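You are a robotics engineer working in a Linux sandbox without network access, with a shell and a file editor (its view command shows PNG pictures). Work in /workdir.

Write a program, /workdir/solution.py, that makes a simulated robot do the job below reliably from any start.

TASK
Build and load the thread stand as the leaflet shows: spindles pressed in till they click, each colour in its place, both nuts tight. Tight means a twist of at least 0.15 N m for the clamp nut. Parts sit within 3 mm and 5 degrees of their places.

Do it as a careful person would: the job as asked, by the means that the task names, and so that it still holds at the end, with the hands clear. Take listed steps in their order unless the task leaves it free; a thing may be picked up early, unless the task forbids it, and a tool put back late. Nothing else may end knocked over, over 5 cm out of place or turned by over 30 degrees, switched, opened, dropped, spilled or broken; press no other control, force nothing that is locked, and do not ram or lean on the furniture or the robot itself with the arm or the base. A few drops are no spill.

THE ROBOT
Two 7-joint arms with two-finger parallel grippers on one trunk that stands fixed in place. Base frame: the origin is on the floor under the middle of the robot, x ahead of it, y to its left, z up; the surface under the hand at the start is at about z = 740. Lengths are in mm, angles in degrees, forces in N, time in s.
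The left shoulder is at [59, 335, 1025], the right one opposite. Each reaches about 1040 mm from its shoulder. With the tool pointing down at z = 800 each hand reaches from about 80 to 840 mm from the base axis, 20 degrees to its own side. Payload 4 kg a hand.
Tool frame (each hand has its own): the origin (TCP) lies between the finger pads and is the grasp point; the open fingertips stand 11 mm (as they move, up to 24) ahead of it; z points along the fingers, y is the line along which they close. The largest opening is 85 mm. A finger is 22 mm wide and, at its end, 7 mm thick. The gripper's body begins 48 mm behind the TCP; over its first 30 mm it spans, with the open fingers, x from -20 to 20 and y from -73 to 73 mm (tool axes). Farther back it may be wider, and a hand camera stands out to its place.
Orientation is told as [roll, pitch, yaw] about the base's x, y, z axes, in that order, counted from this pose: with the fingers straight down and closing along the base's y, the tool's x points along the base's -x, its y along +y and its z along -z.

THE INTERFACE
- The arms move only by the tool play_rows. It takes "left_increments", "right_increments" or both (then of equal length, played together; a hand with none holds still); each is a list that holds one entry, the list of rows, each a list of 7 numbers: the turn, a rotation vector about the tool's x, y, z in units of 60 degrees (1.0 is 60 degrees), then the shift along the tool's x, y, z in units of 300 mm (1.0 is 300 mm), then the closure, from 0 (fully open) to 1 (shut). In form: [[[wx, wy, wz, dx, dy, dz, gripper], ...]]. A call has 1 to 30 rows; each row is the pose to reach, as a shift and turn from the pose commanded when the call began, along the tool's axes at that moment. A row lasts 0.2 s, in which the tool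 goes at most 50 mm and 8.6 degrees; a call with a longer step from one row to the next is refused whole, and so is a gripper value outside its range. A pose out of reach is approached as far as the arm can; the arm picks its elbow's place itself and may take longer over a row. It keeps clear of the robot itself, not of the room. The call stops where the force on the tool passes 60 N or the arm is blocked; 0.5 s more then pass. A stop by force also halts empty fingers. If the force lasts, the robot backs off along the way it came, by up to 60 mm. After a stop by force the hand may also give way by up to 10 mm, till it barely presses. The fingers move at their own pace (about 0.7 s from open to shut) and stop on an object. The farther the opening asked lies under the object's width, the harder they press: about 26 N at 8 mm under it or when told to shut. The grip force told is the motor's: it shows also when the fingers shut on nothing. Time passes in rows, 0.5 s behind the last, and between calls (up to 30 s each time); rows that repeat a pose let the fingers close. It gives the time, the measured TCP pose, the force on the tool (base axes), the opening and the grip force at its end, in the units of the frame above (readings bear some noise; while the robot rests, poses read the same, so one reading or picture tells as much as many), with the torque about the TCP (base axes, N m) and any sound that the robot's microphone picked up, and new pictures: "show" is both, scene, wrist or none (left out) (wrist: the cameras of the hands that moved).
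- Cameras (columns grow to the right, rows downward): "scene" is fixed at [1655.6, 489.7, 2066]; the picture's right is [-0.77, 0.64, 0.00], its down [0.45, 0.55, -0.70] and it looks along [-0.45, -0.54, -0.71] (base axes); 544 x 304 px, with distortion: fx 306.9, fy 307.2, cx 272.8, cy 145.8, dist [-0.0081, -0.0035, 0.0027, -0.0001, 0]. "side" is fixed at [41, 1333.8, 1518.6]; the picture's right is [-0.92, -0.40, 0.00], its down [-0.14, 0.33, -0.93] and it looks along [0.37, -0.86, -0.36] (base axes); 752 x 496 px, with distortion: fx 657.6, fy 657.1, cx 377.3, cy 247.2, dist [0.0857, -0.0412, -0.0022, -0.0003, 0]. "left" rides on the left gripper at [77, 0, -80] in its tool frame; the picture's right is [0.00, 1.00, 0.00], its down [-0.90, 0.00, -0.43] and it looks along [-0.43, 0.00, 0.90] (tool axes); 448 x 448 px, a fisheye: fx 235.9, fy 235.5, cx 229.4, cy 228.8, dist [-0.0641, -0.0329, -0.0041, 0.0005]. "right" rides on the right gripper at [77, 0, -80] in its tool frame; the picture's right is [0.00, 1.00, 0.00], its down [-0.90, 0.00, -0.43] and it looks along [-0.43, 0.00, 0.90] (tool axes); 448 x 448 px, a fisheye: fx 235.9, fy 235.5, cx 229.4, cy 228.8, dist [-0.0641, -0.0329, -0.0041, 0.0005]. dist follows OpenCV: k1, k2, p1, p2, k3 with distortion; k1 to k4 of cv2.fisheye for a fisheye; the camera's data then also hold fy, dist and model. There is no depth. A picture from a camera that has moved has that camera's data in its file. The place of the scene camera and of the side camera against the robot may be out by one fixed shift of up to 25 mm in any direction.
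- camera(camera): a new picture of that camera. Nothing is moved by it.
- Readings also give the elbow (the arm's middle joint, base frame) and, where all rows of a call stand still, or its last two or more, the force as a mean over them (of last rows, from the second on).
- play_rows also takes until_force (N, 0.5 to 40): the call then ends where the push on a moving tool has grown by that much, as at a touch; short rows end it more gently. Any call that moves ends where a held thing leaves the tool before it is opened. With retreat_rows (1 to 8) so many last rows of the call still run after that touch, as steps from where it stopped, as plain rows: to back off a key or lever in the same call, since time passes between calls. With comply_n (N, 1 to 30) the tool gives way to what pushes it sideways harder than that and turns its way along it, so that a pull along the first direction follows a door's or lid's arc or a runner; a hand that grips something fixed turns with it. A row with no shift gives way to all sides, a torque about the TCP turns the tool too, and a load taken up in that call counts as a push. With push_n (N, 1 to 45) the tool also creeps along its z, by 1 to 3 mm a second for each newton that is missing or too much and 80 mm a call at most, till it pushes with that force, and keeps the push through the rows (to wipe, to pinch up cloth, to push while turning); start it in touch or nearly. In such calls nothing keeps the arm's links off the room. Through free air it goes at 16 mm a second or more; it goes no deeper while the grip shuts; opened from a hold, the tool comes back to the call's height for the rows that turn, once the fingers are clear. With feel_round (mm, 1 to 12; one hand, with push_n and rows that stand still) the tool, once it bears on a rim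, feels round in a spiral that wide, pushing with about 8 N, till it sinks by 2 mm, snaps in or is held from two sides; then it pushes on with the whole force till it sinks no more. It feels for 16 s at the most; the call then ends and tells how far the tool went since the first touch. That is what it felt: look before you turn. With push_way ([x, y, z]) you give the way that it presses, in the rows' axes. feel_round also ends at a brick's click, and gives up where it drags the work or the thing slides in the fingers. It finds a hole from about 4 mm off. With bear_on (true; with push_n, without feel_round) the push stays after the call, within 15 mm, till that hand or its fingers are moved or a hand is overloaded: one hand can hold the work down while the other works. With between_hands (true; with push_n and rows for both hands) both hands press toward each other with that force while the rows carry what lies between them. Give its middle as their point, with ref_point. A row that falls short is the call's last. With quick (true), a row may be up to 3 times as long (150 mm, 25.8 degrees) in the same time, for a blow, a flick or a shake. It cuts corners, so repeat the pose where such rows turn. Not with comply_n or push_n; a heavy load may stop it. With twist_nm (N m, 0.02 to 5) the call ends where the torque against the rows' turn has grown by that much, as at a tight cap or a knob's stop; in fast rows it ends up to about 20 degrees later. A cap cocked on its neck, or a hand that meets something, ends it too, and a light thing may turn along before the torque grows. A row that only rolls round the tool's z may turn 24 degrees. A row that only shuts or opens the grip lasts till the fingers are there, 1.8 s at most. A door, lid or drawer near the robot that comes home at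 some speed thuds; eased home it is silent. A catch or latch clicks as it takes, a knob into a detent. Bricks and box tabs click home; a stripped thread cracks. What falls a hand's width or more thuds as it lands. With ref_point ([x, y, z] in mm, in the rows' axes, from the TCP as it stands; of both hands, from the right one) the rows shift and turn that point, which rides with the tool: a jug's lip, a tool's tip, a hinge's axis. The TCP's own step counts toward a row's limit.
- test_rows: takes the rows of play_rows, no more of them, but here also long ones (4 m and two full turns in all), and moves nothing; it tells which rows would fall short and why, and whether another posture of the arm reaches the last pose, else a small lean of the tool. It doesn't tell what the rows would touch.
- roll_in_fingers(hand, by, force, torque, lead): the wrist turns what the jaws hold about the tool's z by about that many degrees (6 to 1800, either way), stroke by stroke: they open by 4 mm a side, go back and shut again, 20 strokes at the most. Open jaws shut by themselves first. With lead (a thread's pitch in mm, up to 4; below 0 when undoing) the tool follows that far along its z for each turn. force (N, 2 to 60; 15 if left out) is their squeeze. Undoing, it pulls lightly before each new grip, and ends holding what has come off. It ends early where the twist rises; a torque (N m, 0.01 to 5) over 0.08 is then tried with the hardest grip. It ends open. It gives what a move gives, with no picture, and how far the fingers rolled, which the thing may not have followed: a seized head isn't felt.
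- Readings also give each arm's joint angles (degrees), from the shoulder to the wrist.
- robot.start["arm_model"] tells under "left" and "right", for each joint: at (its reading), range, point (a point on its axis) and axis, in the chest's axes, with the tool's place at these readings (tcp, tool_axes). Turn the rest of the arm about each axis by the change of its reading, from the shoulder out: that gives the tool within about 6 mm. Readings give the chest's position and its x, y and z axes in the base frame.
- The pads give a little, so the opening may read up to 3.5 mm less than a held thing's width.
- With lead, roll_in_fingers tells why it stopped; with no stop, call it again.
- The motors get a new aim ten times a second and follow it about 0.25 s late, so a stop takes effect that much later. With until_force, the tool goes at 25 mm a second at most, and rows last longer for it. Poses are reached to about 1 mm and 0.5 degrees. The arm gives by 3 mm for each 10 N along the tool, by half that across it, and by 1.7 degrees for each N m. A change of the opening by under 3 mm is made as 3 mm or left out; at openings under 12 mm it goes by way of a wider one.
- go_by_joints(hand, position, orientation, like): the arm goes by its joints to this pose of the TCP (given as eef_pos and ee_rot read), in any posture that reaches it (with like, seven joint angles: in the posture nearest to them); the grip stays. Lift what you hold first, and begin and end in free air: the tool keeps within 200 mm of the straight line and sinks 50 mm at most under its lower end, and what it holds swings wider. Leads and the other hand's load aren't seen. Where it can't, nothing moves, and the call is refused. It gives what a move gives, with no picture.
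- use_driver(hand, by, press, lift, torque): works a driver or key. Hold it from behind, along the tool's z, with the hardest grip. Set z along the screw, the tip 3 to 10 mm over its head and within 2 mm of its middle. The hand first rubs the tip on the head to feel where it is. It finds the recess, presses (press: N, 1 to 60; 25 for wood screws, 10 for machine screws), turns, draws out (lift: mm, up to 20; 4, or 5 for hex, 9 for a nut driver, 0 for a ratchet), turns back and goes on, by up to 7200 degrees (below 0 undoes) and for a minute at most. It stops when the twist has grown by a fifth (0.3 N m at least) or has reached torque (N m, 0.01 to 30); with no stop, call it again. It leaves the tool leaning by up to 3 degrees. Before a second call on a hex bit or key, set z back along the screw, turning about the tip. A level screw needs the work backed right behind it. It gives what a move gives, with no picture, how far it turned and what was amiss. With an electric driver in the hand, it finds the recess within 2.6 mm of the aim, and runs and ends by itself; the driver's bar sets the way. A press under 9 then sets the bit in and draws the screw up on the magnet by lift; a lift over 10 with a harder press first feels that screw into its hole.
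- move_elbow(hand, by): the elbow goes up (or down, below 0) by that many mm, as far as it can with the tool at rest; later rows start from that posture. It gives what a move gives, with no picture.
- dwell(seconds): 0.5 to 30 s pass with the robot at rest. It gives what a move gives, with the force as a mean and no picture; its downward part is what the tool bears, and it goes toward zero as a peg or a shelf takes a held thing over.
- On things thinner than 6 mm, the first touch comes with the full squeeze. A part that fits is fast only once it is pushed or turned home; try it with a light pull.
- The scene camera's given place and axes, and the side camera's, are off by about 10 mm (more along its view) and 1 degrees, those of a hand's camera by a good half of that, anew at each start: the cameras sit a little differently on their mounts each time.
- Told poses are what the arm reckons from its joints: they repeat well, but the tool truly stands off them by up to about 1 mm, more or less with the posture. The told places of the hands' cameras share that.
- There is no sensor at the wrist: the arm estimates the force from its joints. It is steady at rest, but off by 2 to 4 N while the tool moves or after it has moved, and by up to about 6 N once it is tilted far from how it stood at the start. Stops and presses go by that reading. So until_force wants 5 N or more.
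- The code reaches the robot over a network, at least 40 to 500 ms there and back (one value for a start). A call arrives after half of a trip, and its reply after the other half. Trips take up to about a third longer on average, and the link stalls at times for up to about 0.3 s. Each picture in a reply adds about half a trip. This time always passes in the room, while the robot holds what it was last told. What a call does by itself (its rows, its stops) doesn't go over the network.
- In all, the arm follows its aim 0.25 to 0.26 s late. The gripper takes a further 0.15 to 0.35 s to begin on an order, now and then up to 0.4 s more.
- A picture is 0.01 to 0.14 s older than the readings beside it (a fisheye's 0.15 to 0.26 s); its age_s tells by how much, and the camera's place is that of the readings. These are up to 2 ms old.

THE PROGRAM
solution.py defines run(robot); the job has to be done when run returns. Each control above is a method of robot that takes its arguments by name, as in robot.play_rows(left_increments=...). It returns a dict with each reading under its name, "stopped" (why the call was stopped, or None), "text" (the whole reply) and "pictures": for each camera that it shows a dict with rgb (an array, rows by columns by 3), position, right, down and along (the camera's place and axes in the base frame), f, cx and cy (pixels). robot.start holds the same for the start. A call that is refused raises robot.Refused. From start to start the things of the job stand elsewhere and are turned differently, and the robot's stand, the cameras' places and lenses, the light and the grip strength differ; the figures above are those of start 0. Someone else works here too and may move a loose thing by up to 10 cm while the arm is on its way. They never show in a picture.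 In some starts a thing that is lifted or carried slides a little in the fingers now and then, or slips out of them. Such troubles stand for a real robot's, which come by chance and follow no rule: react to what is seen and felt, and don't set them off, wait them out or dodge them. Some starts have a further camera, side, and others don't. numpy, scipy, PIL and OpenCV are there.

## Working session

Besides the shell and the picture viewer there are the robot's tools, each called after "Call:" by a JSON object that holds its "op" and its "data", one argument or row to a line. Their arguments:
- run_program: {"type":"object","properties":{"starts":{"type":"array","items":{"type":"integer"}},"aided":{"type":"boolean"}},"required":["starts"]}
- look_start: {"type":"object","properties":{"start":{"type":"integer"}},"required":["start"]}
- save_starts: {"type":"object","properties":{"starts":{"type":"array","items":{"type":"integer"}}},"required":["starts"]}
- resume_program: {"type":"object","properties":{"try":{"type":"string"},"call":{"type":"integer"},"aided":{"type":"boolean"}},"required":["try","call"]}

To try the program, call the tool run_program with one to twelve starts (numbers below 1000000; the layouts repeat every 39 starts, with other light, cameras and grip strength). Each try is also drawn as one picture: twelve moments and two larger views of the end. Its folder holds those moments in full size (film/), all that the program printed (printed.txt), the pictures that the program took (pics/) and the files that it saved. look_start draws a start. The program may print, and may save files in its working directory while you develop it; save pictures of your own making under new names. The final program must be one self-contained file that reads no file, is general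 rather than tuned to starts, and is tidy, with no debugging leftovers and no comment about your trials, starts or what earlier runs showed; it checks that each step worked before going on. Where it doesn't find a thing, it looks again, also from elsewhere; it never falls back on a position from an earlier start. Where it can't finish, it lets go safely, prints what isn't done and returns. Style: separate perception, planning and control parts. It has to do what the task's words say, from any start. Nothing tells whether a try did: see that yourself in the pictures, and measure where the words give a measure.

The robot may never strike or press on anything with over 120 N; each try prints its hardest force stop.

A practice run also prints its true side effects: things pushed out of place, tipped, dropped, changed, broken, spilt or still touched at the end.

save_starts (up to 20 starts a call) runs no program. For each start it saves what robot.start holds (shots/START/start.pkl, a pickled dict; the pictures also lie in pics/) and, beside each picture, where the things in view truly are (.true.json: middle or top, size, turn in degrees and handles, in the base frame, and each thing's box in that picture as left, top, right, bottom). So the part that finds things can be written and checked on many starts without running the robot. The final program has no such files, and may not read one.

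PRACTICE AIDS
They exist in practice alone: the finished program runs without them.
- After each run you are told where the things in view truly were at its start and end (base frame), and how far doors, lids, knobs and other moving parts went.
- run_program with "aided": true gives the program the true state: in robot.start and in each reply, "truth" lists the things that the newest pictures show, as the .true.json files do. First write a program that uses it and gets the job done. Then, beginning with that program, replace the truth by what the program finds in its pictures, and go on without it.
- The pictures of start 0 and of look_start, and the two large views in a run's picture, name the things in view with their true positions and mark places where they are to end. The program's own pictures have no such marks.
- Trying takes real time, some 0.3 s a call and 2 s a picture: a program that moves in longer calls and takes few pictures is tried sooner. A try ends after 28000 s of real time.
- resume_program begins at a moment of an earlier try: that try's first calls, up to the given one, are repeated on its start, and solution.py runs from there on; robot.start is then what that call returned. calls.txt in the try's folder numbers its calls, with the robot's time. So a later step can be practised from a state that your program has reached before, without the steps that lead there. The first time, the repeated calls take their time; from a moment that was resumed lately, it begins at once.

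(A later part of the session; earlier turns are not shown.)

```bash
cd /workdir && ls && wc -l src/* && cat build.sh && cat src/a_geometry.py src/b_hand.py src/b_kit.py
```

```text
P.py
ba.py
build.sh
cal0.pkl
cal12.pkl
cal12b.pkl
clean.py
common.py
lg.sh
mk.sh
mock.py
mock0.py
off.pkl
old
pics
runs
shots
show.py
solution.py
src
start0
t1.py
t10.py
t11.py
t12.py
t13.py
t14.py
t15.py
t16.py
t2.py
t3.py
t4.py
t5.py
t6.py
t7.py
t8.py
t9.py
tmp
v
  214 src/a_geometry.py
   51 src/b_hand.py
  158 src/b_kit.py
  116 src/c_scene.py
  376 src/c_sight.py
  246 src/d_grasp.py
  239 src/d_motion.py
   91 src/dev.py
  113 src/f_arm.py
  295 src/g_job.py
 1899 total
#!/bin/bash
# build.sh [dev]: joins the parts into solution.py
cd /workdir/src; cat a_geometry.py b_hand.py b_kit.py c_sight.py c_scene.py d_motion.py d_grasp.py f_arm.py g_job.py > ../clean.py
cp ../clean.py ../solution.py
for x in "$@"; do cat $x.py >> ../solution.py; done
wc -l ../solution.py
"""Builds and loads the thread stand in the order of its leaflet.

Lengths are in mm, angles in degrees, forces in N. A pose is a 4 x 4 matrix, in the robot's base
frame unless its name says otherwise. The file has five parts: geometry, the kit, perception,
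planning and control.
"""
import re
from dataclasses import dataclass, field
from functools import cached_property, lru_cache

import cv2
import numpy as np
from scipy import ndimage
from scipy.optimize import least_squares
from scipy.spatial.transform import Rotation

# ======================================================================================
# Geometry
# ======================================================================================

X, Y, UP = np.eye(3)
TOOL_DOWN = np.diag([-1.0, 1.0, -1.0])
HANDS = ("left", "right")


def dot(a, b):
    return np.einsum("...i,...i->...", a, b)


def cross(a, b):
    return a[..., [1, 2, 0]] * b[..., [2, 0, 1]] - a[..., [2, 0, 1]] * b[..., [1, 2, 0]]


def norm(v):
    return np.sqrt(dot(v, v))


def unit(v):
    v = np.asarray(v, float)
    return v / (norm(v)[..., None] + 1e-12)


def angle_between(a, b):
    return np.degrees(np.arccos(np.clip(dot(unit(a), unit(b)), -1, 1)))


def angle_about(axis, a, b):
    """The signed turn about an axis that takes direction a to direction b."""
    across = dot(a, b) - dot(a, axis) * dot(b, axis)
    return np.degrees(np.arctan2(dot(axis, cross(a, b)), across))


def direction(azimuth, tilt=90.0):
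    """The unit vector that leans by tilt from the vertical toward the azimuth."""
    a, t = np.radians(azimuth), np.radians(tilt)
    return np.array([np.cos(a) * np.sin(t), np.sin(a) * np.sin(t), np.cos(t)])


def pose_of(position=(0, 0, 0), rotation=np.eye(3)):
    pose = np.eye(4)
    pose[:3, :3], pose[:3, 3] = rotation, position
    return pose


def turn(axis, degrees=1.0):
    return pose_of(rotation=cv2.Rodrigues(np.radians(axis) * degrees)[0])


def turn_about(point, axis, degrees):
    pose = turn(axis, degrees)
    return shifted(pose, point - pose[:3, :3] @ point)


def turn_vector(rotation):
    return Rotation.from_matrix(rotation[:3, :3]).as_rotvec(degrees=True)


def inverse(pose):
    return np.linalg.inv(pose)


def shifted(pose, by):
    moved = np.array(pose, float)
    moved[..., :3, 3] += by
    return moved


def nudged(pose, change):
    """The pose after a shift (change[:3]) and a turn (change[3:6]) in its own axes."""
    return pose @ shifted(turn(change[3:6]), change[:3])


def apply(pose, points):
    return np.asarray(points, float) @ pose[:3, :3].T + pose[:3, 3]


def axis_pose(origin, axis):
    """A pose with z along the axis and y level."""
    axis = unit(axis)
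    y = unit(cross(UP, axis)) if abs(axis[2]) < 0.9999 else unit(cross(axis, X))
    return pose_of(origin, np.stack([cross(y, axis), y, axis], axis=1))


def blend(start, end, share):
    step = turn(turn_vector(inverse(start) @ end), share)
    return shifted(start @ step, share * (end[:3, 3] - start[:3, 3]))


def grid(*axes):
    return np.stack(np.meshgrid(*axes, indexing="ij"), axis=-1).reshape(-1, len(axes)).astype(float)


def spread(low, high, spacing):
    """Evenly spaced values from low to high, at most that far apart."""
    return np.linspace(low, high, int(np.ceil(abs(high - low) / spacing)) + 1)


def ramp(value, none, full):
    """Rises from 0 to 1 as the value goes from none to full."""
    return np.clip((value - none) / (full - none), 0, 1)


def circle(count):
    angles = 2 * np.pi * np.arange(count) / count
    return np.stack([np.cos(angles), np.sin(angles), 0 * angles], axis=1)


@dataclass
class Solid:
    """A box, or a round body about its own z, given by its middle and its half sizes.

    A round body has a radius at either end; rays meet it as if both were the greater one.
    """
    pose: np.ndarray
    half: np.ndarray
    radii: tuple = ()

    def moved(self, pose):
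        return Solid(pose @ self.pose, self.half, self.radii)

    def corners(self):
        return apply(self.pose, grid((-1, 1), (-1, 1), (-1, 1)) * self.half)

    def vertices(self):
        if not self.radii:
            return self.corners()
        rings = [radius * circle(32) + end * self.half[2] * UP for radius, end in zip(self.radii, (-1, 1))]
        return apply(self.pose, np.vstack(rings))

    def skin(self, spacing):
        """Points all over the surface."""
        x, y, z = (spread(-half, half, spacing) for half in self.half)
        if self.radii:
            rings = list(zip(np.linspace(*self.radii, len(z)), z))
            rings += [(r, h) for rim, h in (rings[0], rings[-1]) for r in spread(0, rim, spacing)[:-1]]
            points = np.vstack([r * circle(int(6.3 * r / spacing) + 1) + h * UP for r, h in rings])
        else:
            points = grid(x, y, z)
            points = points[np.isclose(np.abs(points), self.half).any(1)]
        return apply(self.pose, points)

    def entry(self, origins, ways, grow=0.0):
        """After how many of its ways each ray meets the solid; infinite where it misses."""
        start = (origins - self.pose[:3, 3]) @ self.pose[:3, :3]
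        way = ways @ self.pose[:3, :3] + 1e-7
        half = self.half + grow
        one, other = (-half - start) / way, (half - start) / way
        enter, leave = np.minimum(one, other).max(-1), np.maximum(one, other).min(-1)
        if self.radii:
            start, way = start[..., :2], way[..., :2]
            nearest = -dot(start, way) / dot(way, way)
            room = (half[0] ** 2 - dot(start, start)) / dot(way, way) + nearest ** 2
            chord = np.sqrt(np.maximum(room, 0))
            enter, leave = np.maximum(enter, nearest - chord), np.minimum(leave, nearest + chord)
        return np.where((enter < leave) & (leave > 0), enter, np.inf)


def box(x, y, z):
    """A box between the given bounds on each axis."""
    bounds = np.array([x, y, z], float)
    return Solid(pose_of(bounds.mean(1)), np.ptp(bounds, axis=1) / 2)


def cylinder(radius, z, x=0.0, y=0.0, top_radius=None):
    radii = (radius, radius if top_radius is None else top_radius)
    return Solid(pose_of((x, y, np.mean(z))), np.array([max(radii), max(radii), np.ptp(z) / 2]), radii)


def beam(start, end, width, thickness):
    """A box from one point to another in the y-z plane, so wide along x."""
    along = unit(np.subtract(end, start))
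    pose = pose_of(np.add(start, end) / 2, np.stack([X, cross(along, X), along], axis=1))
    return Solid(pose, np.array([width, thickness, norm(np.subtract(end, start))]) / 2)


def near_line(solids, start, end, reach):
    """Those of the solids that may come within reach of the line from start to end."""
    middles = np.reshape([solid.pose[:3, 3] for solid in solids], (-1, 3)) - start
    along = np.clip(middles @ unit(end - start), 0, norm(end - start))
    apart = norm(middles - np.outer(along, unit(end - start)))
    return [solid for solid, distance in zip(solids, apart) if distance < reach + np.linalg.norm(solid.half)]


def height_under(solids, points):
    """The height at which something that sinks from each of the points first meets one of the solids."""
    return points[..., 2] - np.min([solid.entry(points, -UP) for solid in solids], axis=0)


def hidden(solids, eye, points, grow=0.0):
    """Which of the points lie behind one of the solids, seen from the eye."""
    ways, covered = points - eye, np.zeros(points.shape[:-1], bool)
    for solid in solids:
        covered |= solid.entry(eye, ways, grow) < 1
    return covered


# ======================================================================================
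# The hand and the kit
# ======================================================================================

FULL_GAP = 85.0
PAD_WIDTH, PAD_LENGTH = 22.0, 37.5
FINGER_MARGINS = (2.5, 1.8)
LENS_IN_TOOL = np.array([77.0, 0.0, -80.0])
PALM = box((-20, 20), (-32, 32), (-110, -48))
HAND_BODY = [PALM, box((-20, 20), (-73, 73), (-98, -72)), cylinder(43, (-250, -92)),
             box((66, 99), (-22, 22), (-118, -84)), box((30, 90), (-20, 20), (-150, -105)),
             box((-52, -25), (-25, 25), (-123, -87)), box((0, 86), (-48, 48), (-174, -143)),
             cylinder(62, (-370, -250))]


def fingertip(gap):
    """How far the fingertips stand ahead of the TCP at an opening."""
    return np.sqrt(57.15 ** 2 - (gap / 2 - 4.9) ** 2) - 32.6


def both_sides(solids):
    return solids + [solid.moved(turn(UP, 180)) for solid in solids]


def finger_ends(gap):
    y, tip = gap / 2, fingertip(gap)
    return both_sides([box((-PAD_WIDTH / 2, PAD_WIDTH / 2), (y, y + 7.5), (tip - PAD_LENGTH, tip)),
                       beam((0, y + 7, tip - 7), (0, y + 10, tip - 44), 18, 9)])


def finger_links(gap):
    y, tip = gap / 2, fingertip(gap)
    return both_sides([beam((0, y + 10, tip - 42), (0, y + 26, tip - 50), 24, 13),
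                       beam((0, y + 23, tip - 43), (0, 67, -86), 28, 14),
                       beam((0, y + 8, tip - 37), (0, 13, -88), 39, 13)])


def skin_of(solids, spacing):
    return np.vstack([solid.skin(spacing) for solid in solids])


@lru_cache(maxsize=None)
def hand_shape(gap, coarse=False):
    """Points on the hand, in groups with the room that each wants beside it and under it."""
    wide = 5 if coarse else 1
    return ((skin_of(finger_ends(gap), 4.5 * wide), *FINGER_MARGINS),
            (skin_of(finger_links(gap), 9 * wide), 5.0, 3.0),
            (skin_of(HAND_BODY[:-1], 16 * wide), 10.0, 7.0),
            (skin_of(HAND_BODY[-1:], 28 * wide), 20.0, 15.0))


TABLE, MAT_TOP, BASE_TOP = 740.0, 752.0, 770.0
LOOSE_TOP, POST_TOP = 830.0, 940.0      # no loose part and no post reaches higher
TINTS = {"red": (0.55, 0.23, 0.22), "yellow": (0.47, 0.40, 0.13), "blue": (0.23, 0.29, 0.48),
         "green": (0.27, 0.46, 0.27), "purple": (0.34, 0.24, 0.42), "teal": (0.19, 0.41, 0.40),
         "orange": (0.52, 0.31, 0.17), "wood": (0.42, 0.345, 0.235), "grey": (0.333, 0.333, 0.333)}
LOOKS = [*TINTS, "dark", "pale", "paper"]


@dataclass(eq=False)
class Grip:
    """A way to hold a kind: the pads close along the y of a frame and bear on a stretch of its z."""
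    width: float
    span: tuple
    frame: np.ndarray = field(default_factory=pose_of)
    cost: float = 0.0


@dataclass(eq=False)
class Kind:
    """What a kind of thing is like. Its own z points up when it is in its place."""
    name: str
    look: str
    solids: list
    openings: list = ()             # flat solids that show dark from the side of their z
    extras: list = ()               # solids that take up room but are no part of its outline
    tilts: tuple = (0,)             # the leans in which it rests on a level face
    propped: tuple = ()             # the leans in which it rests across an edge
    levels: tuple = ()              # for a thing that lies flat, the heights on which it can lie
    twins: int = 0                  # how many turns about its z look alike; 0 for a round thing
    reversible: bool = False        # whether it is the same upside down
    grips: tuple = ()               # those without a cost will do for fitting it, the others only for shifting it
    set_down: tuple = ((0, 0),)     # pairs of a lean in which it may be let go and the one in which it then rests

    @cached_property
    def vertices(self):
        return np.vstack([solid.vertices() for solid in self.solids])

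    @cached_property
    def middle(self):
        return (self.vertices.min(0) + self.vertices.max(0)) / 2

    @cached_property
    def size(self):
        return norm(np.ptp(self.vertices, axis=0))

    @cached_property
    def skin(self):
        return skin_of([*self.solids, *self.extras], 5.0)

    @cached_property
    def symmetries(self):
        """The motions, in its own frame, after which it looks the same."""
        turns = [turn(UP, angle) for angle in np.arange(0, 360, 360 / (self.twins or 36))]
        flips = [turn_about(self.middle, Y, angle) for angle in (0, 180)[:1 + self.reversible]]
        return np.array([flip @ spin for flip in flips for spin in turns])


@dataclass(eq=False)
class Thing:
    kind: Kind
    pose: np.ndarray
    support: float = 0.0            # the share of its outline that the pictures bear out
    views: list = ()                # the pictures that show it where it is

    @property
    def solids(self):
        return [solid.moved(self.pose) for solid in (*self.kind.solids, *self.kind.extras)]

    @property
    def middle(self):
        return apply(self.pose, self.kind.middle)

    @property
    def tilt(self):
        return angle_between(self.pose[:3, 2], UP)

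    def like(self, pose):
        """Of the poses that look the same as its own, the one that is turned most like the given one."""
        twins = self.pose @ self.kind.symmetries
        twin = twins[np.argmax((twins[:, :3, :3] * pose[:3, :3]).sum((1, 2)))]
        return twin if self.kind.twins else twin @ turn(UP, angle_about(twin[:3, 2], twin[:3, 1], pose[:3, 1]))


def opening(radius, z, x=0.0, y=0.0, facing=1):
    return cylinder(radius, (0, 0)).moved(shifted(turn(X, 90 - 90 * facing), (x, y, z)))


def cone(colour):
    solids = [cylinder(22, (0, 3)), cylinder(21, (3, 55), top_radius=18),
              cylinder(18, (55, 63), top_radius=12), cylinder(11, (63, 68))]
    return Kind(f"{colour} cone", "pale" if colour == "white" else colour, solids,
                [opening(7, 68), opening(7, 0, facing=-1)], tilts=(0, 94),
                grips=CONE_GRIPS, set_down=((0, 0), (94, 94)))


def ring(name, look, radius, bore):
    return Kind(name, look, [cylinder(radius, (0, 12))], [opening(bore, 12), opening(bore, 0, facing=-1)],
                tilts=(0, 90), propped=(42,), reversible=True, set_down=((0, 0), (20, 0), (35, 0), (90, 90)),
                grips=[Grip(2 * radius, (0, 12)), Grip(12, (0, radius), shifted(ALONG_AXIS, 6 * UP), cost=3)])


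# Places on the base, as the leaflet shows them: x toward its back row, y toward hole 1.
HOLES = grid((40, -40), (72, 0, -72), (0,))
THREADS = ("red", "yellow", "blue", "green", "white", "purple")
SOCKETS = grid((0,), (128, -128), (-14,))
SEAT = np.array([-58.0, -128.0, -6.0])
FLANGE, SHOULDER, BAR_THICKNESS = 4.0, 150.0, 8.0

ALONG_AXIS = turn(X, 90)
CONE_GRIPS = [Grip(38.5, (30, 55))]
CONES = [cone(colour) for colour in THREADS]
BOBBIN, NUT = ring("bobbin", "pale", 10.4, 3.3), ring("nut", "dark", 12.5, 3.0)
SPINDLE = Kind("spindle", "dark",
               [cylinder(3.85, (-11, 0)), cylinder(17, (0, FLANGE)), cylinder(6.45, (FLANGE, 39)),
                cylinder(6.45, (39, 48), top_radius=3.5)],
               tilts=(0, 39, 106), propped=(86, 121), set_down=((39, 39), (106, 106)),
               grips=[Grip(12.9, (FLANGE, 39)), Grip(34, (0, FLANGE), cost=3),
                      Grip(FLANGE, (9, 17), shifted(ALONG_AXIS, FLANGE / 2 * UP), cost=4)])
POST = Kind("post", "pale", [box((-7, 7), (-7, 7), (0, SHOULDER)), cylinder(3, (SHOULDER, 169))],
            tilts=(90,), levels=(MAT_TOP, BASE_TOP), twins=4, grips=[Grip(14, (100, SHOULDER))],
            set_down=((90, 90),))
BAR = Kind("guide bar", "teal", [box((-142, 142), (-11, 11), (0, BAR_THICKNESS))],
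           both_sides([opening(4, BAR_THICKNESS, x=128)]),
           [box((x - 6.5, x + 6.5), (-46, 46), (2, BAR_THICKNESS)) for x in (-72, 0, 72)],
           levels=(MAT_TOP, MAT_TOP + 10), twins=2,
           grips=[Grip(22, (0, BAR_THICKNESS), pose_of(36 * X))])
BAR_REST = Kind("bar rest", "wood", [box((-142, 142), (-14, 14), (-10, 0))])

BASE = Kind("base", "teal", [box((-75, 75), (-110, 110), (-14, 0)), *both_sides([box((-22, 22), (112, 144), (-14, 15))])],
            [opening(4, 0, x, y) for x, y, _ in HOLES] + both_sides([box((-7.3, 7.3), (120.7, 135.3), (15, 15))]),
            [box((-75, 75), (-145, 145), (-18, -14)), cylinder(14, (-14, SEAT[2]), *SEAT[:2]),
             cylinder(2.5, (SEAT[2], SEAT[2] + 13), *SEAT[:2])], levels=(BASE_TOP - 14,), twins=2)
MAT = Kind("mat", "grey", [box((-262, 262), (-430, 430), (0, MAT_TOP - TABLE))], levels=(TABLE,), twins=2)
RACK = Kind("rack", "wood", [box((-54, 54), (-87.5, 87.5), (0, 12))],
            [opening(4.5, 12, x, y) for x, y in grid((-31, 31), (-65, 0, 65))], levels=(MAT_TOP,), twins=2)
HOLDER = Kind("post holder", "wood", [box((-20, 20), (-60, 60), (0, 26))], levels=(MAT_TOP,), twins=2)
HOLDER_PLACES = grid((0,), (40, -40), (0,))
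LEAFLET = Kind("leaflet", "paper", [box((-97, 97), (-210, 210), (0, 2))], levels=(MAT_TOP,), twins=2,
               extras=[beam((0, -97, 2), (0, 97, 250), 420, 4).moved(turn(UP, -90))])


@dataclass
class Step:
    """One part to be fitted, and its pose on the base."""
    name: str
    kind: Kind
    place: np.ndarray


SIDES = list(zip(HANDS, SOCKETS))
STEPS = [*(Step(f"spindle {number}", SPINDLE, pose_of(hole)) for number, hole in enumerate(HOLES, 1)),
         Step("the bobbin", BOBBIN, pose_of(SEAT)),
         *(Step(f"the {kind.name}", kind, pose_of(hole + FLANGE * UP)) for kind, hole in zip(CONES, HOLES)),
         *(Step(f"the {side} post", POST, pose_of(socket)) for side, socket in SIDES),
         Step("the guide bar", BAR, shifted(turn(UP, 90), SOCKETS.mean(0) + SHOULDER * UP)),
         *(Step(f"the {side} nut", NUT, pose_of(socket + (SHOULDER + BAR_THICKNESS) * UP)) for side, socket in SIDES)]
```

```bash
cd /workdir && cat src/c_sight.py
```

```text
# ======================================================================================
# Perception
# ======================================================================================

DOUBTFUL, LIKELY, SURE = 0.42, 0.6, 0.78


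class View:
    """A picture from a hand's fisheye camera, with the camera's place and what the hand hides."""
    FIELD = 208
    SHRINK = 4

    def __init__(self, picture, hand, tool, gap, mount, bench):
        axes = np.transpose([picture[name] for name in ("right", "down", "along")])
        self.told = pose_of(picture["position"], Rotation.from_matrix(axes).as_matrix())
        self.focus = np.array([picture["f"], picture["fy"]])
        self.centre = np.array([picture["cx"], picture["cy"]])
        self.distortion = np.r_[picture["dist"][::-1], 1.0]
        self.rgb = np.ascontiguousarray(picture["rgb"])
        self.fingers = [solid.moved(tool) for solid in finger_ends(gap) + finger_links(gap) + [PALM]]
        self.hand, self.tool, self.bench = hand, tool, bench
        self.remount(mount)

    def remount(self, mount):
        """Corrects the camera's told place by how it truly sits on the hand."""
        self.pose = nudged(self.told, mount)
        self.eye = self.pose[:3, 3]

    def project(self, points):
        local = (points - self.eye) @ self.pose[:3, :3]
        radius = np.sqrt(local[..., 0] ** 2 + local[..., 1] ** 2) + 1e-9
        angle = np.minimum(np.arctan2(radius, local[..., 2]), 1.25)
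        scale = angle * np.polyval(self.distortion, angle ** 2) / radius
        return local[..., :2] * scale[..., None] * self.focus + self.centre

    @staticmethod
    def sample(image, pixels):
        flat = pixels.reshape(-1, pixels.shape[-2], 2).astype(np.float32)
        return cv2.remap(image, flat, None, cv2.INTER_LINEAR).reshape(pixels.shape[:-1] + image.shape[2:])

    def shows(self, point):
        return norm(point - self.eye) < 480 and self.sample(self.usable, self.project(point[None]))[0] > 0.9

    @cached_property
    def usable(self):
        """One where a pixel is within the lens's circle and not on the hand."""
        rows, columns = self.rgb.shape[:2]
        pixels = (grid(np.arange(rows // self.SHRINK), np.arange(columns // self.SHRINK))[:, ::-1] + 0.5) * self.SHRINK
        offsets, angles = (pixels - self.centre) / self.focus, np.linspace(0, 1.25, 60)
        angle = np.interp(norm(offsets), angles * np.polyval(self.distortion, angles ** 2), angles)
        rays = np.c_[unit(offsets) * np.sin(angle)[:, None], np.cos(angle)] @ self.pose[:3, :3].T
        free = (norm(pixels - self.centre) < self.FIELD) & ~hidden(self.fingers, self.eye, self.eye + 300 * rays, 2.5)
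        return cv2.resize(free.reshape(rows // self.SHRINK, -1).astype(np.float32), (columns, rows))

    @cached_property
    def image(self):
        """The picture with the grey of the mat as one."""
        image = cv2.GaussianBlur(self.rgb.astype(np.float32), (0, 0), 0.7)
        pixels = self.project(self.bench)
        colours = self.sample(image, pixels)[self.sample(self.usable, pixels) > 0.9]
        greys = colours[(np.ptp(colours, axis=1) < 0.22 * colours.max(1)) & (colours.max(1) > 70)]
        return image / (np.median(greys, axis=0) if len(greys) > 15 else np.float32(135))

    @cached_property
    def likeness(self):
        """For each pixel, how well it agrees with each of the looks, and then whether it is usable, up to 255."""
        value = self.image.max(2)
        shares = (self.image + 0.02) / (self.image + 0.02).sum(2, keepdims=True)
        off = {name: norm(shares - np.float32(tint)) for name, tint in TINTS.items()}
        looks = {name: ramp(off[name], 0.11, 0.055) * ramp(value, 0.3, 0.5) for name in TINTS}
        looks["wood"] = ramp(off["grey"], 0.06, 0.10) * ramp(off["wood"], 0.12, 0.08) * ramp(value, 0.8, 1.05)
        looks["grey"] = ramp(off["grey"], 0.08, 0.05)
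        looks["dark"] = ramp(np.log(value + 0.02), -0.1, -1.1) * ramp(off["grey"], 0.14, 0.08)
        looks["paper"] = ramp(off["grey"], 0.09, 0.06) * ramp(value, 1.1, 1.3)
        looks["pale"] = ramp(value, 0.8, 1.5) * ramp(off["grey"], 0.08, 0.05)
        stack = np.dstack([looks[name] for name in LOOKS] + [np.ones_like(value)])
        return (255 * stack * self.usable[..., None]).astype(np.uint8)


def outline(kind, eye, spacing):
    """Points on a kind's contour and on its openings as seen from an eye in its own frame.

    Returns the points, the way outward at each, and which of them lie on an opening.
    """
    lens = inverse(axis_pose(eye, kind.middle - eye))

    def flat(points):
        local = apply(lens, points)
        return local[:, :2] / local[:, 2:]

    facing = [solid for solid in kind.openings if dot(unit(eye - solid.pose[:3, 3]), solid.pose[:3, 2]) > 0.35]
    loops = [solid.vertices() for solid in kind.solids + facing]
    loops = [loop[cv2.convexHull(flat(loop).astype(np.float32), returnPoints=False)[:, 0]] for loop in loops]
    parts, walls = [], []
    for index, loop in enumerate(loops):
        sides = np.roll(loop, -1, axis=0) - loop
        ends = np.cumsum(norm(sides))
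        walls.append(unit(cross(sides, loop - eye)))
        marks = spread(0, ends[-1], min(spacing, ends[-1] / (12 if index < len(kind.solids) else 20)))[1:] - 0.5
        side = np.searchsorted(ends, marks)
        points = loop[side] + sides[side] - unit(sides[side]) * (ends[side] - marks)[:, None]
        parts.append((points, walls[-1][side], np.full(len(side), index >= len(kind.solids))))
    points, outward, is_opening = (np.concatenate(values) for values in zip(*parts))
    beside = points + 0.8 * outward - eye
    shown = is_opening | np.all([(beside @ wall.T).max(1) > 0 for wall in walls[:len(kind.solids)]], axis=0)
    return points[shown], outward[shown], is_opening[shown]


@lru_cache(maxsize=None)
def round_outline(kind, slant):
    """The outline of a round kind, seen at a slant to its axis from the side of its x."""
    return outline(kind, kind.middle + 300 * direction(0, slant), 5.0)


def edge_misses(view, thing, reach, blockers):
    """How far the picture's edges lie from a thing's outline, in pixels, looking within reach.

    Returns the outline's points, how each moves in the picture, the misses and the edges' strengths.
    """
    kind, pose = thing.kind, thing.pose
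    spacing = max(norm(view.eye - thing.middle) / 110, kind.size / 45)
    points, outward, is_opening = outline(kind, apply(inverse(pose), view.eye), spacing)
    points, outward = apply(pose, points), outward @ pose[:3, :3].T
    pixels = view.project(points)
    normals = unit(view.project(points + outward) - pixels)
    slopes = np.stack([dot(view.project(points + axis) - pixels, normals) for axis in np.eye(3)], axis=1)
    offsets = np.arange(-reach - 1.0, reach + 1.1, 0.5)
    lines = pixels[:, None] + offsets[:, None] * normals[:, None]
    colours = view.sample(view.image, lines)
    changes = colours[:, 2:] - colours[:, :-2]
    dark_inside = is_opening | (kind.look == "dark")
    rise = np.where(dark_inside[:, None], changes.mean(2), norm(changes) / np.sqrt(3))
    peaks = (rise[:, 1:-1] >= rise[:, :-2]) & (rise[:, 1:-1] > rise[:, 2:])
    best = np.argmax(peaks * np.tanh(rise[:, 1:-1] / (0.05 * reach)) * np.exp(-0.7 * (offsets[2:-2] / reach) ** 2), axis=1)
    before, top, after = (rise[np.arange(len(best)), best + k] for k in range(3))
    misses = offsets[2:-2][best] + 0.25 * (before - after) / np.minimum(before - 2 * top + after, -1e-6)
    strengths = ramp(top, 0.012, 0.05) * peaks[np.arange(len(best)), best]
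    seen = (view.sample(view.usable, pixels + 2 * normals) > 0.9) & ~hidden(blockers, view.eye, points + outward, grow=-1.0)
    return points[seen], slopes[seen], np.where(strengths > 0, misses, reach)[seen], strengths[seen]


def fitted(thing, views, slack, blockers=(), frame=None, reaches=(6, 4, 3, 2, 2)):
    """The thing moved so that its outline lies on the edges in the views.

    slack tells how far it may be expected to shift and to turn, along the axes of the frame.
    """
    frame = pose_of(thing.middle) if frame is None else frame
    stiffness = np.diag(1 / np.r_[slack, 0.5] ** 2)
    change, start = np.zeros(7), inverse(frame) @ thing.pose
    in_front = [near_line(blockers, view.eye, thing.middle, thing.kind.size / 2) for view in views]
    for reach in reaches:
        found = [edge_misses(view, thing, reach, solids) for view, solids in zip(views, in_front)]
        points, slopes, misses, strengths = (np.concatenate(values) for values in zip(*found))
        slopes, arms = slopes @ frame[:3, :3], apply(inverse(frame), points) - change[:3]
        rows = np.c_[slopes, np.radians(cross(arms, slopes)), np.ones(len(points))]
        misses, step = misses - change[6], np.zeros(7)
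        for _ in range(4):
            weights = strengths / (1 + ((misses - rows @ step) / (0.3 * reach)) ** 2) ** 2
            weighted = rows.T * weights / 2
            step = np.linalg.solve(weighted @ rows + stiffness, weighted @ misses - stiffness @ change)
        change += step
        thing = Thing(thing.kind, nudged(frame, change) @ start, views=views)
    borne = strengths * ramp(np.abs(misses - rows @ step), 1.3, 0.5)
    thing.support = borne.sum() / max(len(borne), 25 * len(views[:3]))
    return thing


def resting(kind, tilt, azimuth, level=0.0):
    """The pose in which a kind rests on a level with its middle over the origin."""
    pose = turn(UP, azimuth) @ turn(Y, tilt)
    lowest = apply(pose, kind.vertices)[:, 2].min() if tilt or kind.levels else 0.0
    return shifted(pose, (level - lowest) * UP - apply(pose, kind.middle) * (1, 1, 0))


def edge_field(view, lens, size, scale):
    """The view's edges on a square that faces it, as complex numbers along the way it gets brighter."""
    side = (np.arange(size) - size // 2) * scale
    pixels = view.project(apply(lens, grid(side, side, (0,))).reshape(size, size, 3))
    patch = cv2.GaussianBlur(np.log(view.sample(view.image, pixels) + 0.1), (0, 0), 0.6)
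    slopes = np.gradient(patch, axis=0) + 1j * np.gradient(patch, axis=1)
    steepest = np.take_along_axis(slopes, np.abs(slopes).argmax(2)[..., None], 2)[..., 0]
    strength = ramp(np.abs(steepest), 0.015, 0.07) * (view.sample(view.usable, pixels) > 0.9)
    return strength, steepest / (np.abs(steepest) + 1e-9)


def guesses(kind, views, places, levels, count=3):
    """The few stances, at any of the places and levels, whose outlines lie best on the views' edges."""
    size, scale = 128, 1.4
    spin = np.clip(700 / kind.size, 10, 22)
    stances = [resting(kind, tilt, azimuth) for tilt in kind.tilts + kind.propped
               for azimuth in (spread(0, 360, spin)[1:] if tilt else [0])]
    shifts = np.vstack([places + level * UP for level in levels])
    centre, scores = shifts.mean(0), np.zeros((len(stances), len(shifts)))
    for view in views:
        lens = axis_pose(centre + 15 * UP, view.eye - centre)
        strength, way = edge_field(view, lens, size, scale)
        signed, unsigned = (ndimage.gaussian_filter(strength * way ** k, 0.8).astype(np.complex64).ravel() for k in (1, 2))
        offsets = np.round((shifts - centre) @ lens[:3, :2] / scale).astype(int) @ (size, 1)
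        for stance, score in zip(stances, scores):
            sight = lens[:3, 2] @ stance[:3, :3]
            pose = shifted(stance, centre) @ turn(UP, angle_about(UP, X, sight))
            points, outward, is_opening = round_outline(kind, 3 * round(angle_between(sight, UP) / 3))
            cells = (np.round(apply(inverse(lens) @ pose, points)[:, :2] / scale).astype(int) + size // 2) @ (size, 1)
            normals = (outward @ pose[:3, :3].T @ lens[:3, :2] @ (1, -1j)).astype(np.complex64)
            share = 0.6 * (is_opening | (kind.look == "dark")).astype(np.float32)
            cells = cells + offsets[:, None]
            agreement = dot(share * normals, signed.take(cells, mode="clip")) + dot((1 - share) * normals ** 2, unsigned.take(cells, mode="clip"))
            score += agreement.real / len(points) / len(views)
    chosen = []
    for index in np.argsort(-scores.max(1)):
        thing = Thing(kind, shifted(stances[index], shifts[scores[index].argmax()]), scores[index].max())
        if len(chosen) < count and all(angle_between(thing.pose[:3, 2], other.pose[:3, 2]) > 22 for other in chosen):
            chosen.append(thing)
    return [thing for thing in chosen if thing.support > max(0.22, 0.7 * chosen[0].support)]


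def settled(thing, views, others):
    """A loose thing fitted to the views. One that is near a stance of rest is set on what lies under it."""
    kind = thing.kind
    if thing.tilt > 1:
        thing = fitted(thing, views, (8, 8, 6, 15, 15, 15), others)
    if kind.reversible and thing.tilt > 90:
        thing.pose = turn_about(thing.middle, thing.pose[:3, 0], 180) @ thing.pose
    tilt = min((0, *kind.tilts), key=lambda tilt: abs(tilt - thing.tilt))
    pose = turn_about(thing.middle, unit(cross(thing.pose[:3, 2], UP)), thing.tilt - tilt) @ thing.pose
    feet = apply(pose, kind.vertices if tilt else kind.vertices[:1] * 0)
    feet = feet[feet[:, 2] < feet[:, 2].min() + 1]
    ground = height_under(near_line(others, thing.middle, thing.middle + UP, kind.size), feet + 14 * UP)
    rise = np.clip(ground.max() - feet[:, 2].min(), -14, 14) if kind.tilts[0] == 0 or tilt else 0.0
    if abs(thing.tilt - tilt) > (8 if tilt else 12) or tilt and (np.ptp(ground) > 1 or abs(rise) > 5):
        return thing
    return fitted(Thing(kind, shifted(pose, rise * UP)), views, (8, 8, 0.1, 0.05, 0.05, 8 if tilt else 3), others)


def is_plausible(thing, views, others):
    """Whether the thing has the colour of its kind and is not sunk into something else."""
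    skin = apply(thing.pose, thing.kind.skin[thing.kind.skin[:, 2] >= 0])
    shares = np.mean([view.sample(view.likeness, view.project(skin)).mean(0) for view in views], axis=0) / 255
    colours = {look: shares[LOOKS.index(look)] for look in THREADS if look in LOOKS}
    colour = max(colours, key=colours.get) if max(colours.values()) > 0.15 else None
    sunk = np.zeros(len(skin), bool)
    for solid in near_line(others, thing.middle, thing.middle + UP, thing.kind.size / 2):
        sunk |= solid.entry(skin, UP, grow=-2.5) < 0
    return colour == (thing.kind.look if thing.kind.look in colours else None) and sunk.mean() < 0.08


def nearest_views(views, point, count):
    return sorted((view for view in views if view.shows(point)), key=lambda view: norm(view.eye - point))[:count]


class Search:
    """Looks for things within an area by laying the views over each other at various heights."""

    def __init__(self, views, centre, half, step=2.5):
        self.views, self.step = views, step
        shape = np.ceil(2 * np.asarray(half) / step).astype(int) + 1
        self.cells = grid(*map(np.arange, shape), (0,)).reshape(*shape, 3) * step + np.r_[centre[:2] - half, 0]
        self.open = np.ones(shape, bool)
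        self._layers = {}

    def layer(self, look, level):
        """A likeness on a level plane, as a mean over the views that gives near ones more weight."""
        level = 2 * self.step * round(level / (2 * self.step))
        if level not in self._layers:
            points, total = self.cells + level * UP, 0
            for view in self.views:
                weights = np.minimum(300 ** 2 / dot(points - view.eye, points - view.eye), 2).astype(np.float32) ** 2
                total = total + view.sample(view.likeness, view.project(points)) * weights[..., None]
            self._layers[level] = total[..., :-1] / (total[..., -1:] + 12)
        return np.ascontiguousarray(self._layers[level][..., LOOKS.index(look)])

    def rule_out(self, solids):
        """Nothing else is looked for under or over these solids."""
        for solid in solids:
            near = norm(self.cells[..., :2] - solid.pose[:2, 3]) < norm(solid.half) + 6
            self.open[near] &= np.isinf(solid.entry(self.cells[near] + 2000 * UP, -UP, grow=4.0))

    def flat_thing(self, kind, blockers=()):
        """Where the footprint of a kind that rests in only one way stands out best, fitted to the views."""
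        size = kind.size
        half, options = int(size / 2 / self.step) + 6, []
        for azimuth in spread(0, 360 / kind.twins if kind.tilts[0] == 0 else 360, max(2, 150 * self.step / size))[1:]:
            stance = resting(kind, kind.tilts[0], azimuth)
            inside = np.zeros((2 * half + 1,) * 2, np.uint8)
            for solid in kind.solids:
                corners = apply(stance, solid.vertices())[:, 1::-1] / self.step + half
                cv2.fillConvexPoly(inside, cv2.convexHull(np.round(16 * corners).astype(np.int32)), 1, shift=4)
            rim = inside - cv2.erode(inside, np.ones((7, 7)))
            around = cv2.dilate(inside, np.ones((7, 7))) - inside
            for level in kind.levels:
                layer = self.layer(kind.look, level + apply(stance, kind.solids[0].vertices())[:, 2].max())
                score = cv2.filter2D(layer, -1, rim / rim.sum() - around / around.sum(), borderType=cv2.BORDER_CONSTANT) * self.open
                options.append((score.max(), shifted(stance, self.cells.reshape(-1, 3)[score.argmax()] + level * UP)))
        thing = Thing(kind, max(options, key=lambda option: option[0])[1])
        return fitted(thing, self.views, (8, 8, 0.5 if len(kind.levels) == 1 else 5, 0.05, 0.05, 3), blockers, reaches=(8, 6, 4, 3, 2, 2))

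    def blobs(self, kind, count, ground):
        """The places where a small patch with the kind's look stands out most."""
        def patches(look, height, width):
            layer = self.layer(look, MAT_TOP + height)
            if raised.any():
                layer = np.where(raised, self.layer(look, BASE_TOP + height), layer)
            disc = cv2.getStructuringElement(cv2.MORPH_ELLIPSE, (2 * int(0.9 * width / self.step) + 1,) * 2)
            return cv2.GaussianBlur(cv2.morphologyEx(layer, cv2.MORPH_TOPHAT, disc), (0, 0), width / 5 / self.step)

        raised = self.open & (ground > BASE_TOP - 3)
        width, height = np.ptp(kind.vertices, axis=0)[[0, 2]]
        score = patches(kind.look, min(width, height) / 2, width)
        for hole in kind.openings[:1]:
            score += 0.7 * patches("dark", height, 2 * hole.half[0])
        peaks = (score == ndimage.maximum_filter(score, 9)) & (score > 0.05) & self.open
        return self.cells[peaks][np.argsort(-score[peaks])[:count]]

    def loose_things(self, kind, count, others, ground):
        """Up to so many things of a kind that may lie in any way on the ground, the surest first."""
        found, was_open = [], self.open.copy()
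        for blob in self.blobs(kind, count + int(800 / kind.size), ground):
            views = nearest_views(self.views, blob + MAT_TOP * UP, 4)
            near = self.open & (norm(self.cells - blob) < 0.3 * kind.size)
            if len(views) < 2 or near.sum() < 9:
                continue
            fits = [settled(guess, views, others)
                    for guess in guesses(kind, views, self.cells[near], np.unique(2 * np.round(ground[near] / 2)))]
            fits = [thing for thing in fits if thing.support > DOUBTFUL and is_plausible(thing, views, others)]
            if fits:
                found.append(max(fits, key=lambda thing: thing.support + 0.08 * (thing.tilt < 1)))
                self.rule_out(found[-1].solids if found[-1].support > LIKELY else [])
            if sum(thing.support > SURE for thing in found) == count:
                break
        self.open = was_open
        return sorted(found, key=lambda thing: -thing.support)[:count]


def dark_spot(view, point, radius, reach):
    """Where the dark spot of this radius that lies nearest to a point on a level face shows, or None."""
    side = spread(-reach - 2 * radius, reach + 2 * radius, 0.3)
    points = point + grid(side, side, (0,)).reshape(len(side), len(side), 3)
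    pixels = view.project(points)
    green = view.sample(view.image, pixels)[..., 1]
    ground = np.median(green)
    labels, count = ndimage.label((green < 0.55 * ground) | (view.sample(view.usable, pixels) < 0.9))
    spots = []
    for label in set(range(1, count + 1)) - set(np.r_[labels[[0, -1]].ravel(), labels[:, [0, -1]].ravel()]):
        blob = labels == label
        if 0.5 < blob.sum() * 0.3 ** 2 / (np.pi * radius ** 2) < 1.6:
            weights = ramp(green, 0.75 * ground, 0.45 * ground) * ndimage.binary_dilation(blob, iterations=6)
            spots.append(np.tensordot(weights, points, 2) / weights.sum())
    return view.project(min(spots, key=lambda spot: norm(spot - point))) if spots else None


def calibrate(views, base):
    """From one hand's views of the base's holes: the base's pose, and how the camera sits on the hand.

    Returns None if the holes do not show or do not agree.
    """
    spots = HOLES - 1.1 * UP
    slack = np.array([8, 8, 8, 1, 1, 1, 100, 100, 0.8, 30])

    def unpack(values):
        for view in views:
            view.remount(values[:6])
        return nudged(base, np.r_[values[6:9], 0, 0, values[9]]), values[:6]

    def misses(values):
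        pose, _ = unpack(values)
        return np.concatenate([view.project(apply(pose, spot)) - pixel for view, spot, pixel in seen] + [0.4 * values / slack])

    values = np.zeros(len(slack))
    for reach in (22, 8, 4):
        pose, _ = unpack(values)
        seen = [(view, spot, dark_spot(view, apply(pose, spot), 4.0, reach)) for view in views for spot in spots]
        seen = [sighting for sighting in seen if sighting[2] is not None]
        values = least_squares(misses, values, loss="soft_l1", f_scale=0.5, x_scale=slack).x
    return unpack(values) if len(seen) >= 18 and np.median(np.abs(misses(values))) < 0.5 else None
```

```bash
cd /workdir && cat src/c_scene.py
```

```text
class Scene:
    """What is known of the table: its fixtures, the loose parts and those that are built in."""
    TABLE_TOP = box((-200, 1400), (-1000, 1000), (TABLE - 40, TABLE))
    WORKPLACE, WORKPLACE_HALF = np.array([550.0, 0.0, MAT_TOP]), (400, 700)

    def __init__(self):
        self.mounts = {hand: np.zeros(6) for hand in HANDS}
        self.base, self.bases = None, {}
        self.fixtures = {}
        self.loose, self.built, self.mistaken = [], [], []

    def view(self, picture, hand, tool, gap):
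        middle = self.WORKPLACE if self.base is None else self.base[:3, 3]
        bench = middle * (1, 1, 0) + grid(spread(-200, 120, 20), spread(-400, 400, 20), (MAT_TOP,))
        return View(picture, hand, tool, gap, self.mounts[hand], bench)

    def solids(self, without=None):
        things = [*self.fixtures.values(), *self.built, *self.loose]
        return [self.TABLE_TOP] + [solid for thing in things if thing is not without for solid in thing.solids]

    def candidates(self, kind):
        return [thing for thing in self.loose if thing.kind is kind]

    def lacking(self, kind):
        """How many things of a kind are not accounted for."""
        return sum(step.kind is kind for step in STEPS) - sum(thing.kind is kind for thing in self.loose + self.built)

    def is_on_base(self, thing):
        return (np.abs(apply(inverse(self.base), thing.middle)[:2]) < (85, 150)).all()

    def take(self, thing):
        self.loose.remove(thing)
        if thing.kind is BAR:
            self.fixtures.setdefault(BAR_REST, Thing(BAR_REST, thing.pose))

    def find_base(self, views):
        """Finds the base roughly, and which way round it stands by its orange seat. Returns whether it did."""
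        search = Search(views, self.WORKPLACE, self.WORKPLACE_HALF, step=5.0)
        base = search.flat_thing(BASE)
        poses = base.pose @ BASE.symmetries
        orange = [search.layer("orange", BASE_TOP + SEAT[2])[norm((search.cells - apply(pose, SEAT))[..., :2]) < 18].sum()
                  for pose in poses]
        if base.support > 0.3 and max(orange) > 2 * min(orange) + 3:
            self.base = poses[np.argmax(orange)]
        return self.base is not None

    def calibrate(self, hand, views):
        """Finds how a hand's camera is mounted and where that hand has the base. Returns whether it did."""
        result = calibrate([view for view in views if view.hand == hand], self.base)
        if result:
            self.bases[hand], self.mounts[hand] = result
            self.base = blend(self.bases[hand], self.base, 0.5 * (len(self.bases) - 1))
        return bool(result)

    def find_fixtures(self, views):
        search = Search(views, self.WORKPLACE, self.WORKPLACE_HALF, step=5.0)
        self.fixtures = {BASE: Thing(BASE, self.base)}
        for kind in (MAT, RACK, HOLDER, LEAFLET):
            thing = search.flat_thing(kind)
            self.fixtures[kind] = Thing(kind, thing.like(self.base), thing.support)
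        self.loose = [thing for thing in self.loose if thing.kind is not POST]
        self.loose += self._holder_places()

    def _holder_places(self):
        holder = self.fixtures[HOLDER].pose
        return [Thing(POST, holder @ pose_of(place)) for place in HOLDER_PLACES]

    def find_parts(self, views, kinds, centre, half):
        """Looks within an area for the parts of these kinds that are not accounted for."""
        search = Search(views, centre, half)
        search.rule_out(self.fixtures[LEAFLET].solids + self.fixtures[HOLDER].solids)
        for thing in self.loose + self.built:
            search.rule_out(thing.solids if thing.middle[2] < LOOSE_TOP + 20 else [])
        floors = [self.TABLE_TOP, *(self.fixtures[kind].solids[0] for kind in (MAT, RACK, BASE))]
        ground = height_under(floors, search.cells + POST_TOP * UP)
        for kind in filter(self.lacking, kinds):
            for thing in self._find(kind, search, ground):
                thing.views = nearest_views(views, thing.middle, 4)
                self.loose.append(thing)
                search.rule_out(thing.solids if thing.support > LIKELY else [])

    def _find(self, kind, search, ground):
        was_open = search.open.copy()
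        search.rule_out([solid for thing in self.mistaken if thing.kind is kind for solid in thing.solids])
        if kind.levels:
            found = [search.flat_thing(kind, self.solids())]
            found = [thing for thing in found if thing.support > DOUBTFUL]
        else:
            found = search.loose_things(kind, self.lacking(kind), self.solids(), ground)
        search.open = was_open
        return found

    def recheck(self, thing, views):
        """Fits a loose thing to fresh views as well. Returns whether they bear it out."""
        others = self.solids(without=thing)
        earlier = [view for view in thing.views if view.hand == views[0].hand][:3]
        seen = settled(settled(thing, views + earlier, others), views + earlier, others)
        support = support_in(views, seen, others)
        if support > DOUBTFUL:
            thing.pose, thing.support, thing.views = seen.pose, support, views + earlier
        return support > DOUBTFUL

    def shows_in_place(self, thing, views):
        """Whether the views show a part where it has been fitted."""
        seen = fitted(thing, views, (1.5, 1.5, 1.5, 1, 1, 1), self.solids(without=thing))
        return seen.support > DOUBTFUL and norm(seen.middle - thing.middle) < 3.5

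    def hold_in(self, view, kind, hold):
        """The tool's pose in the frame of the thing that it holds, as the view shows it."""
        return hold


def support_in(views, thing, others):
    return fitted(thing, views, np.full(6, 0.3), others, reaches=(2, 2)).support
```

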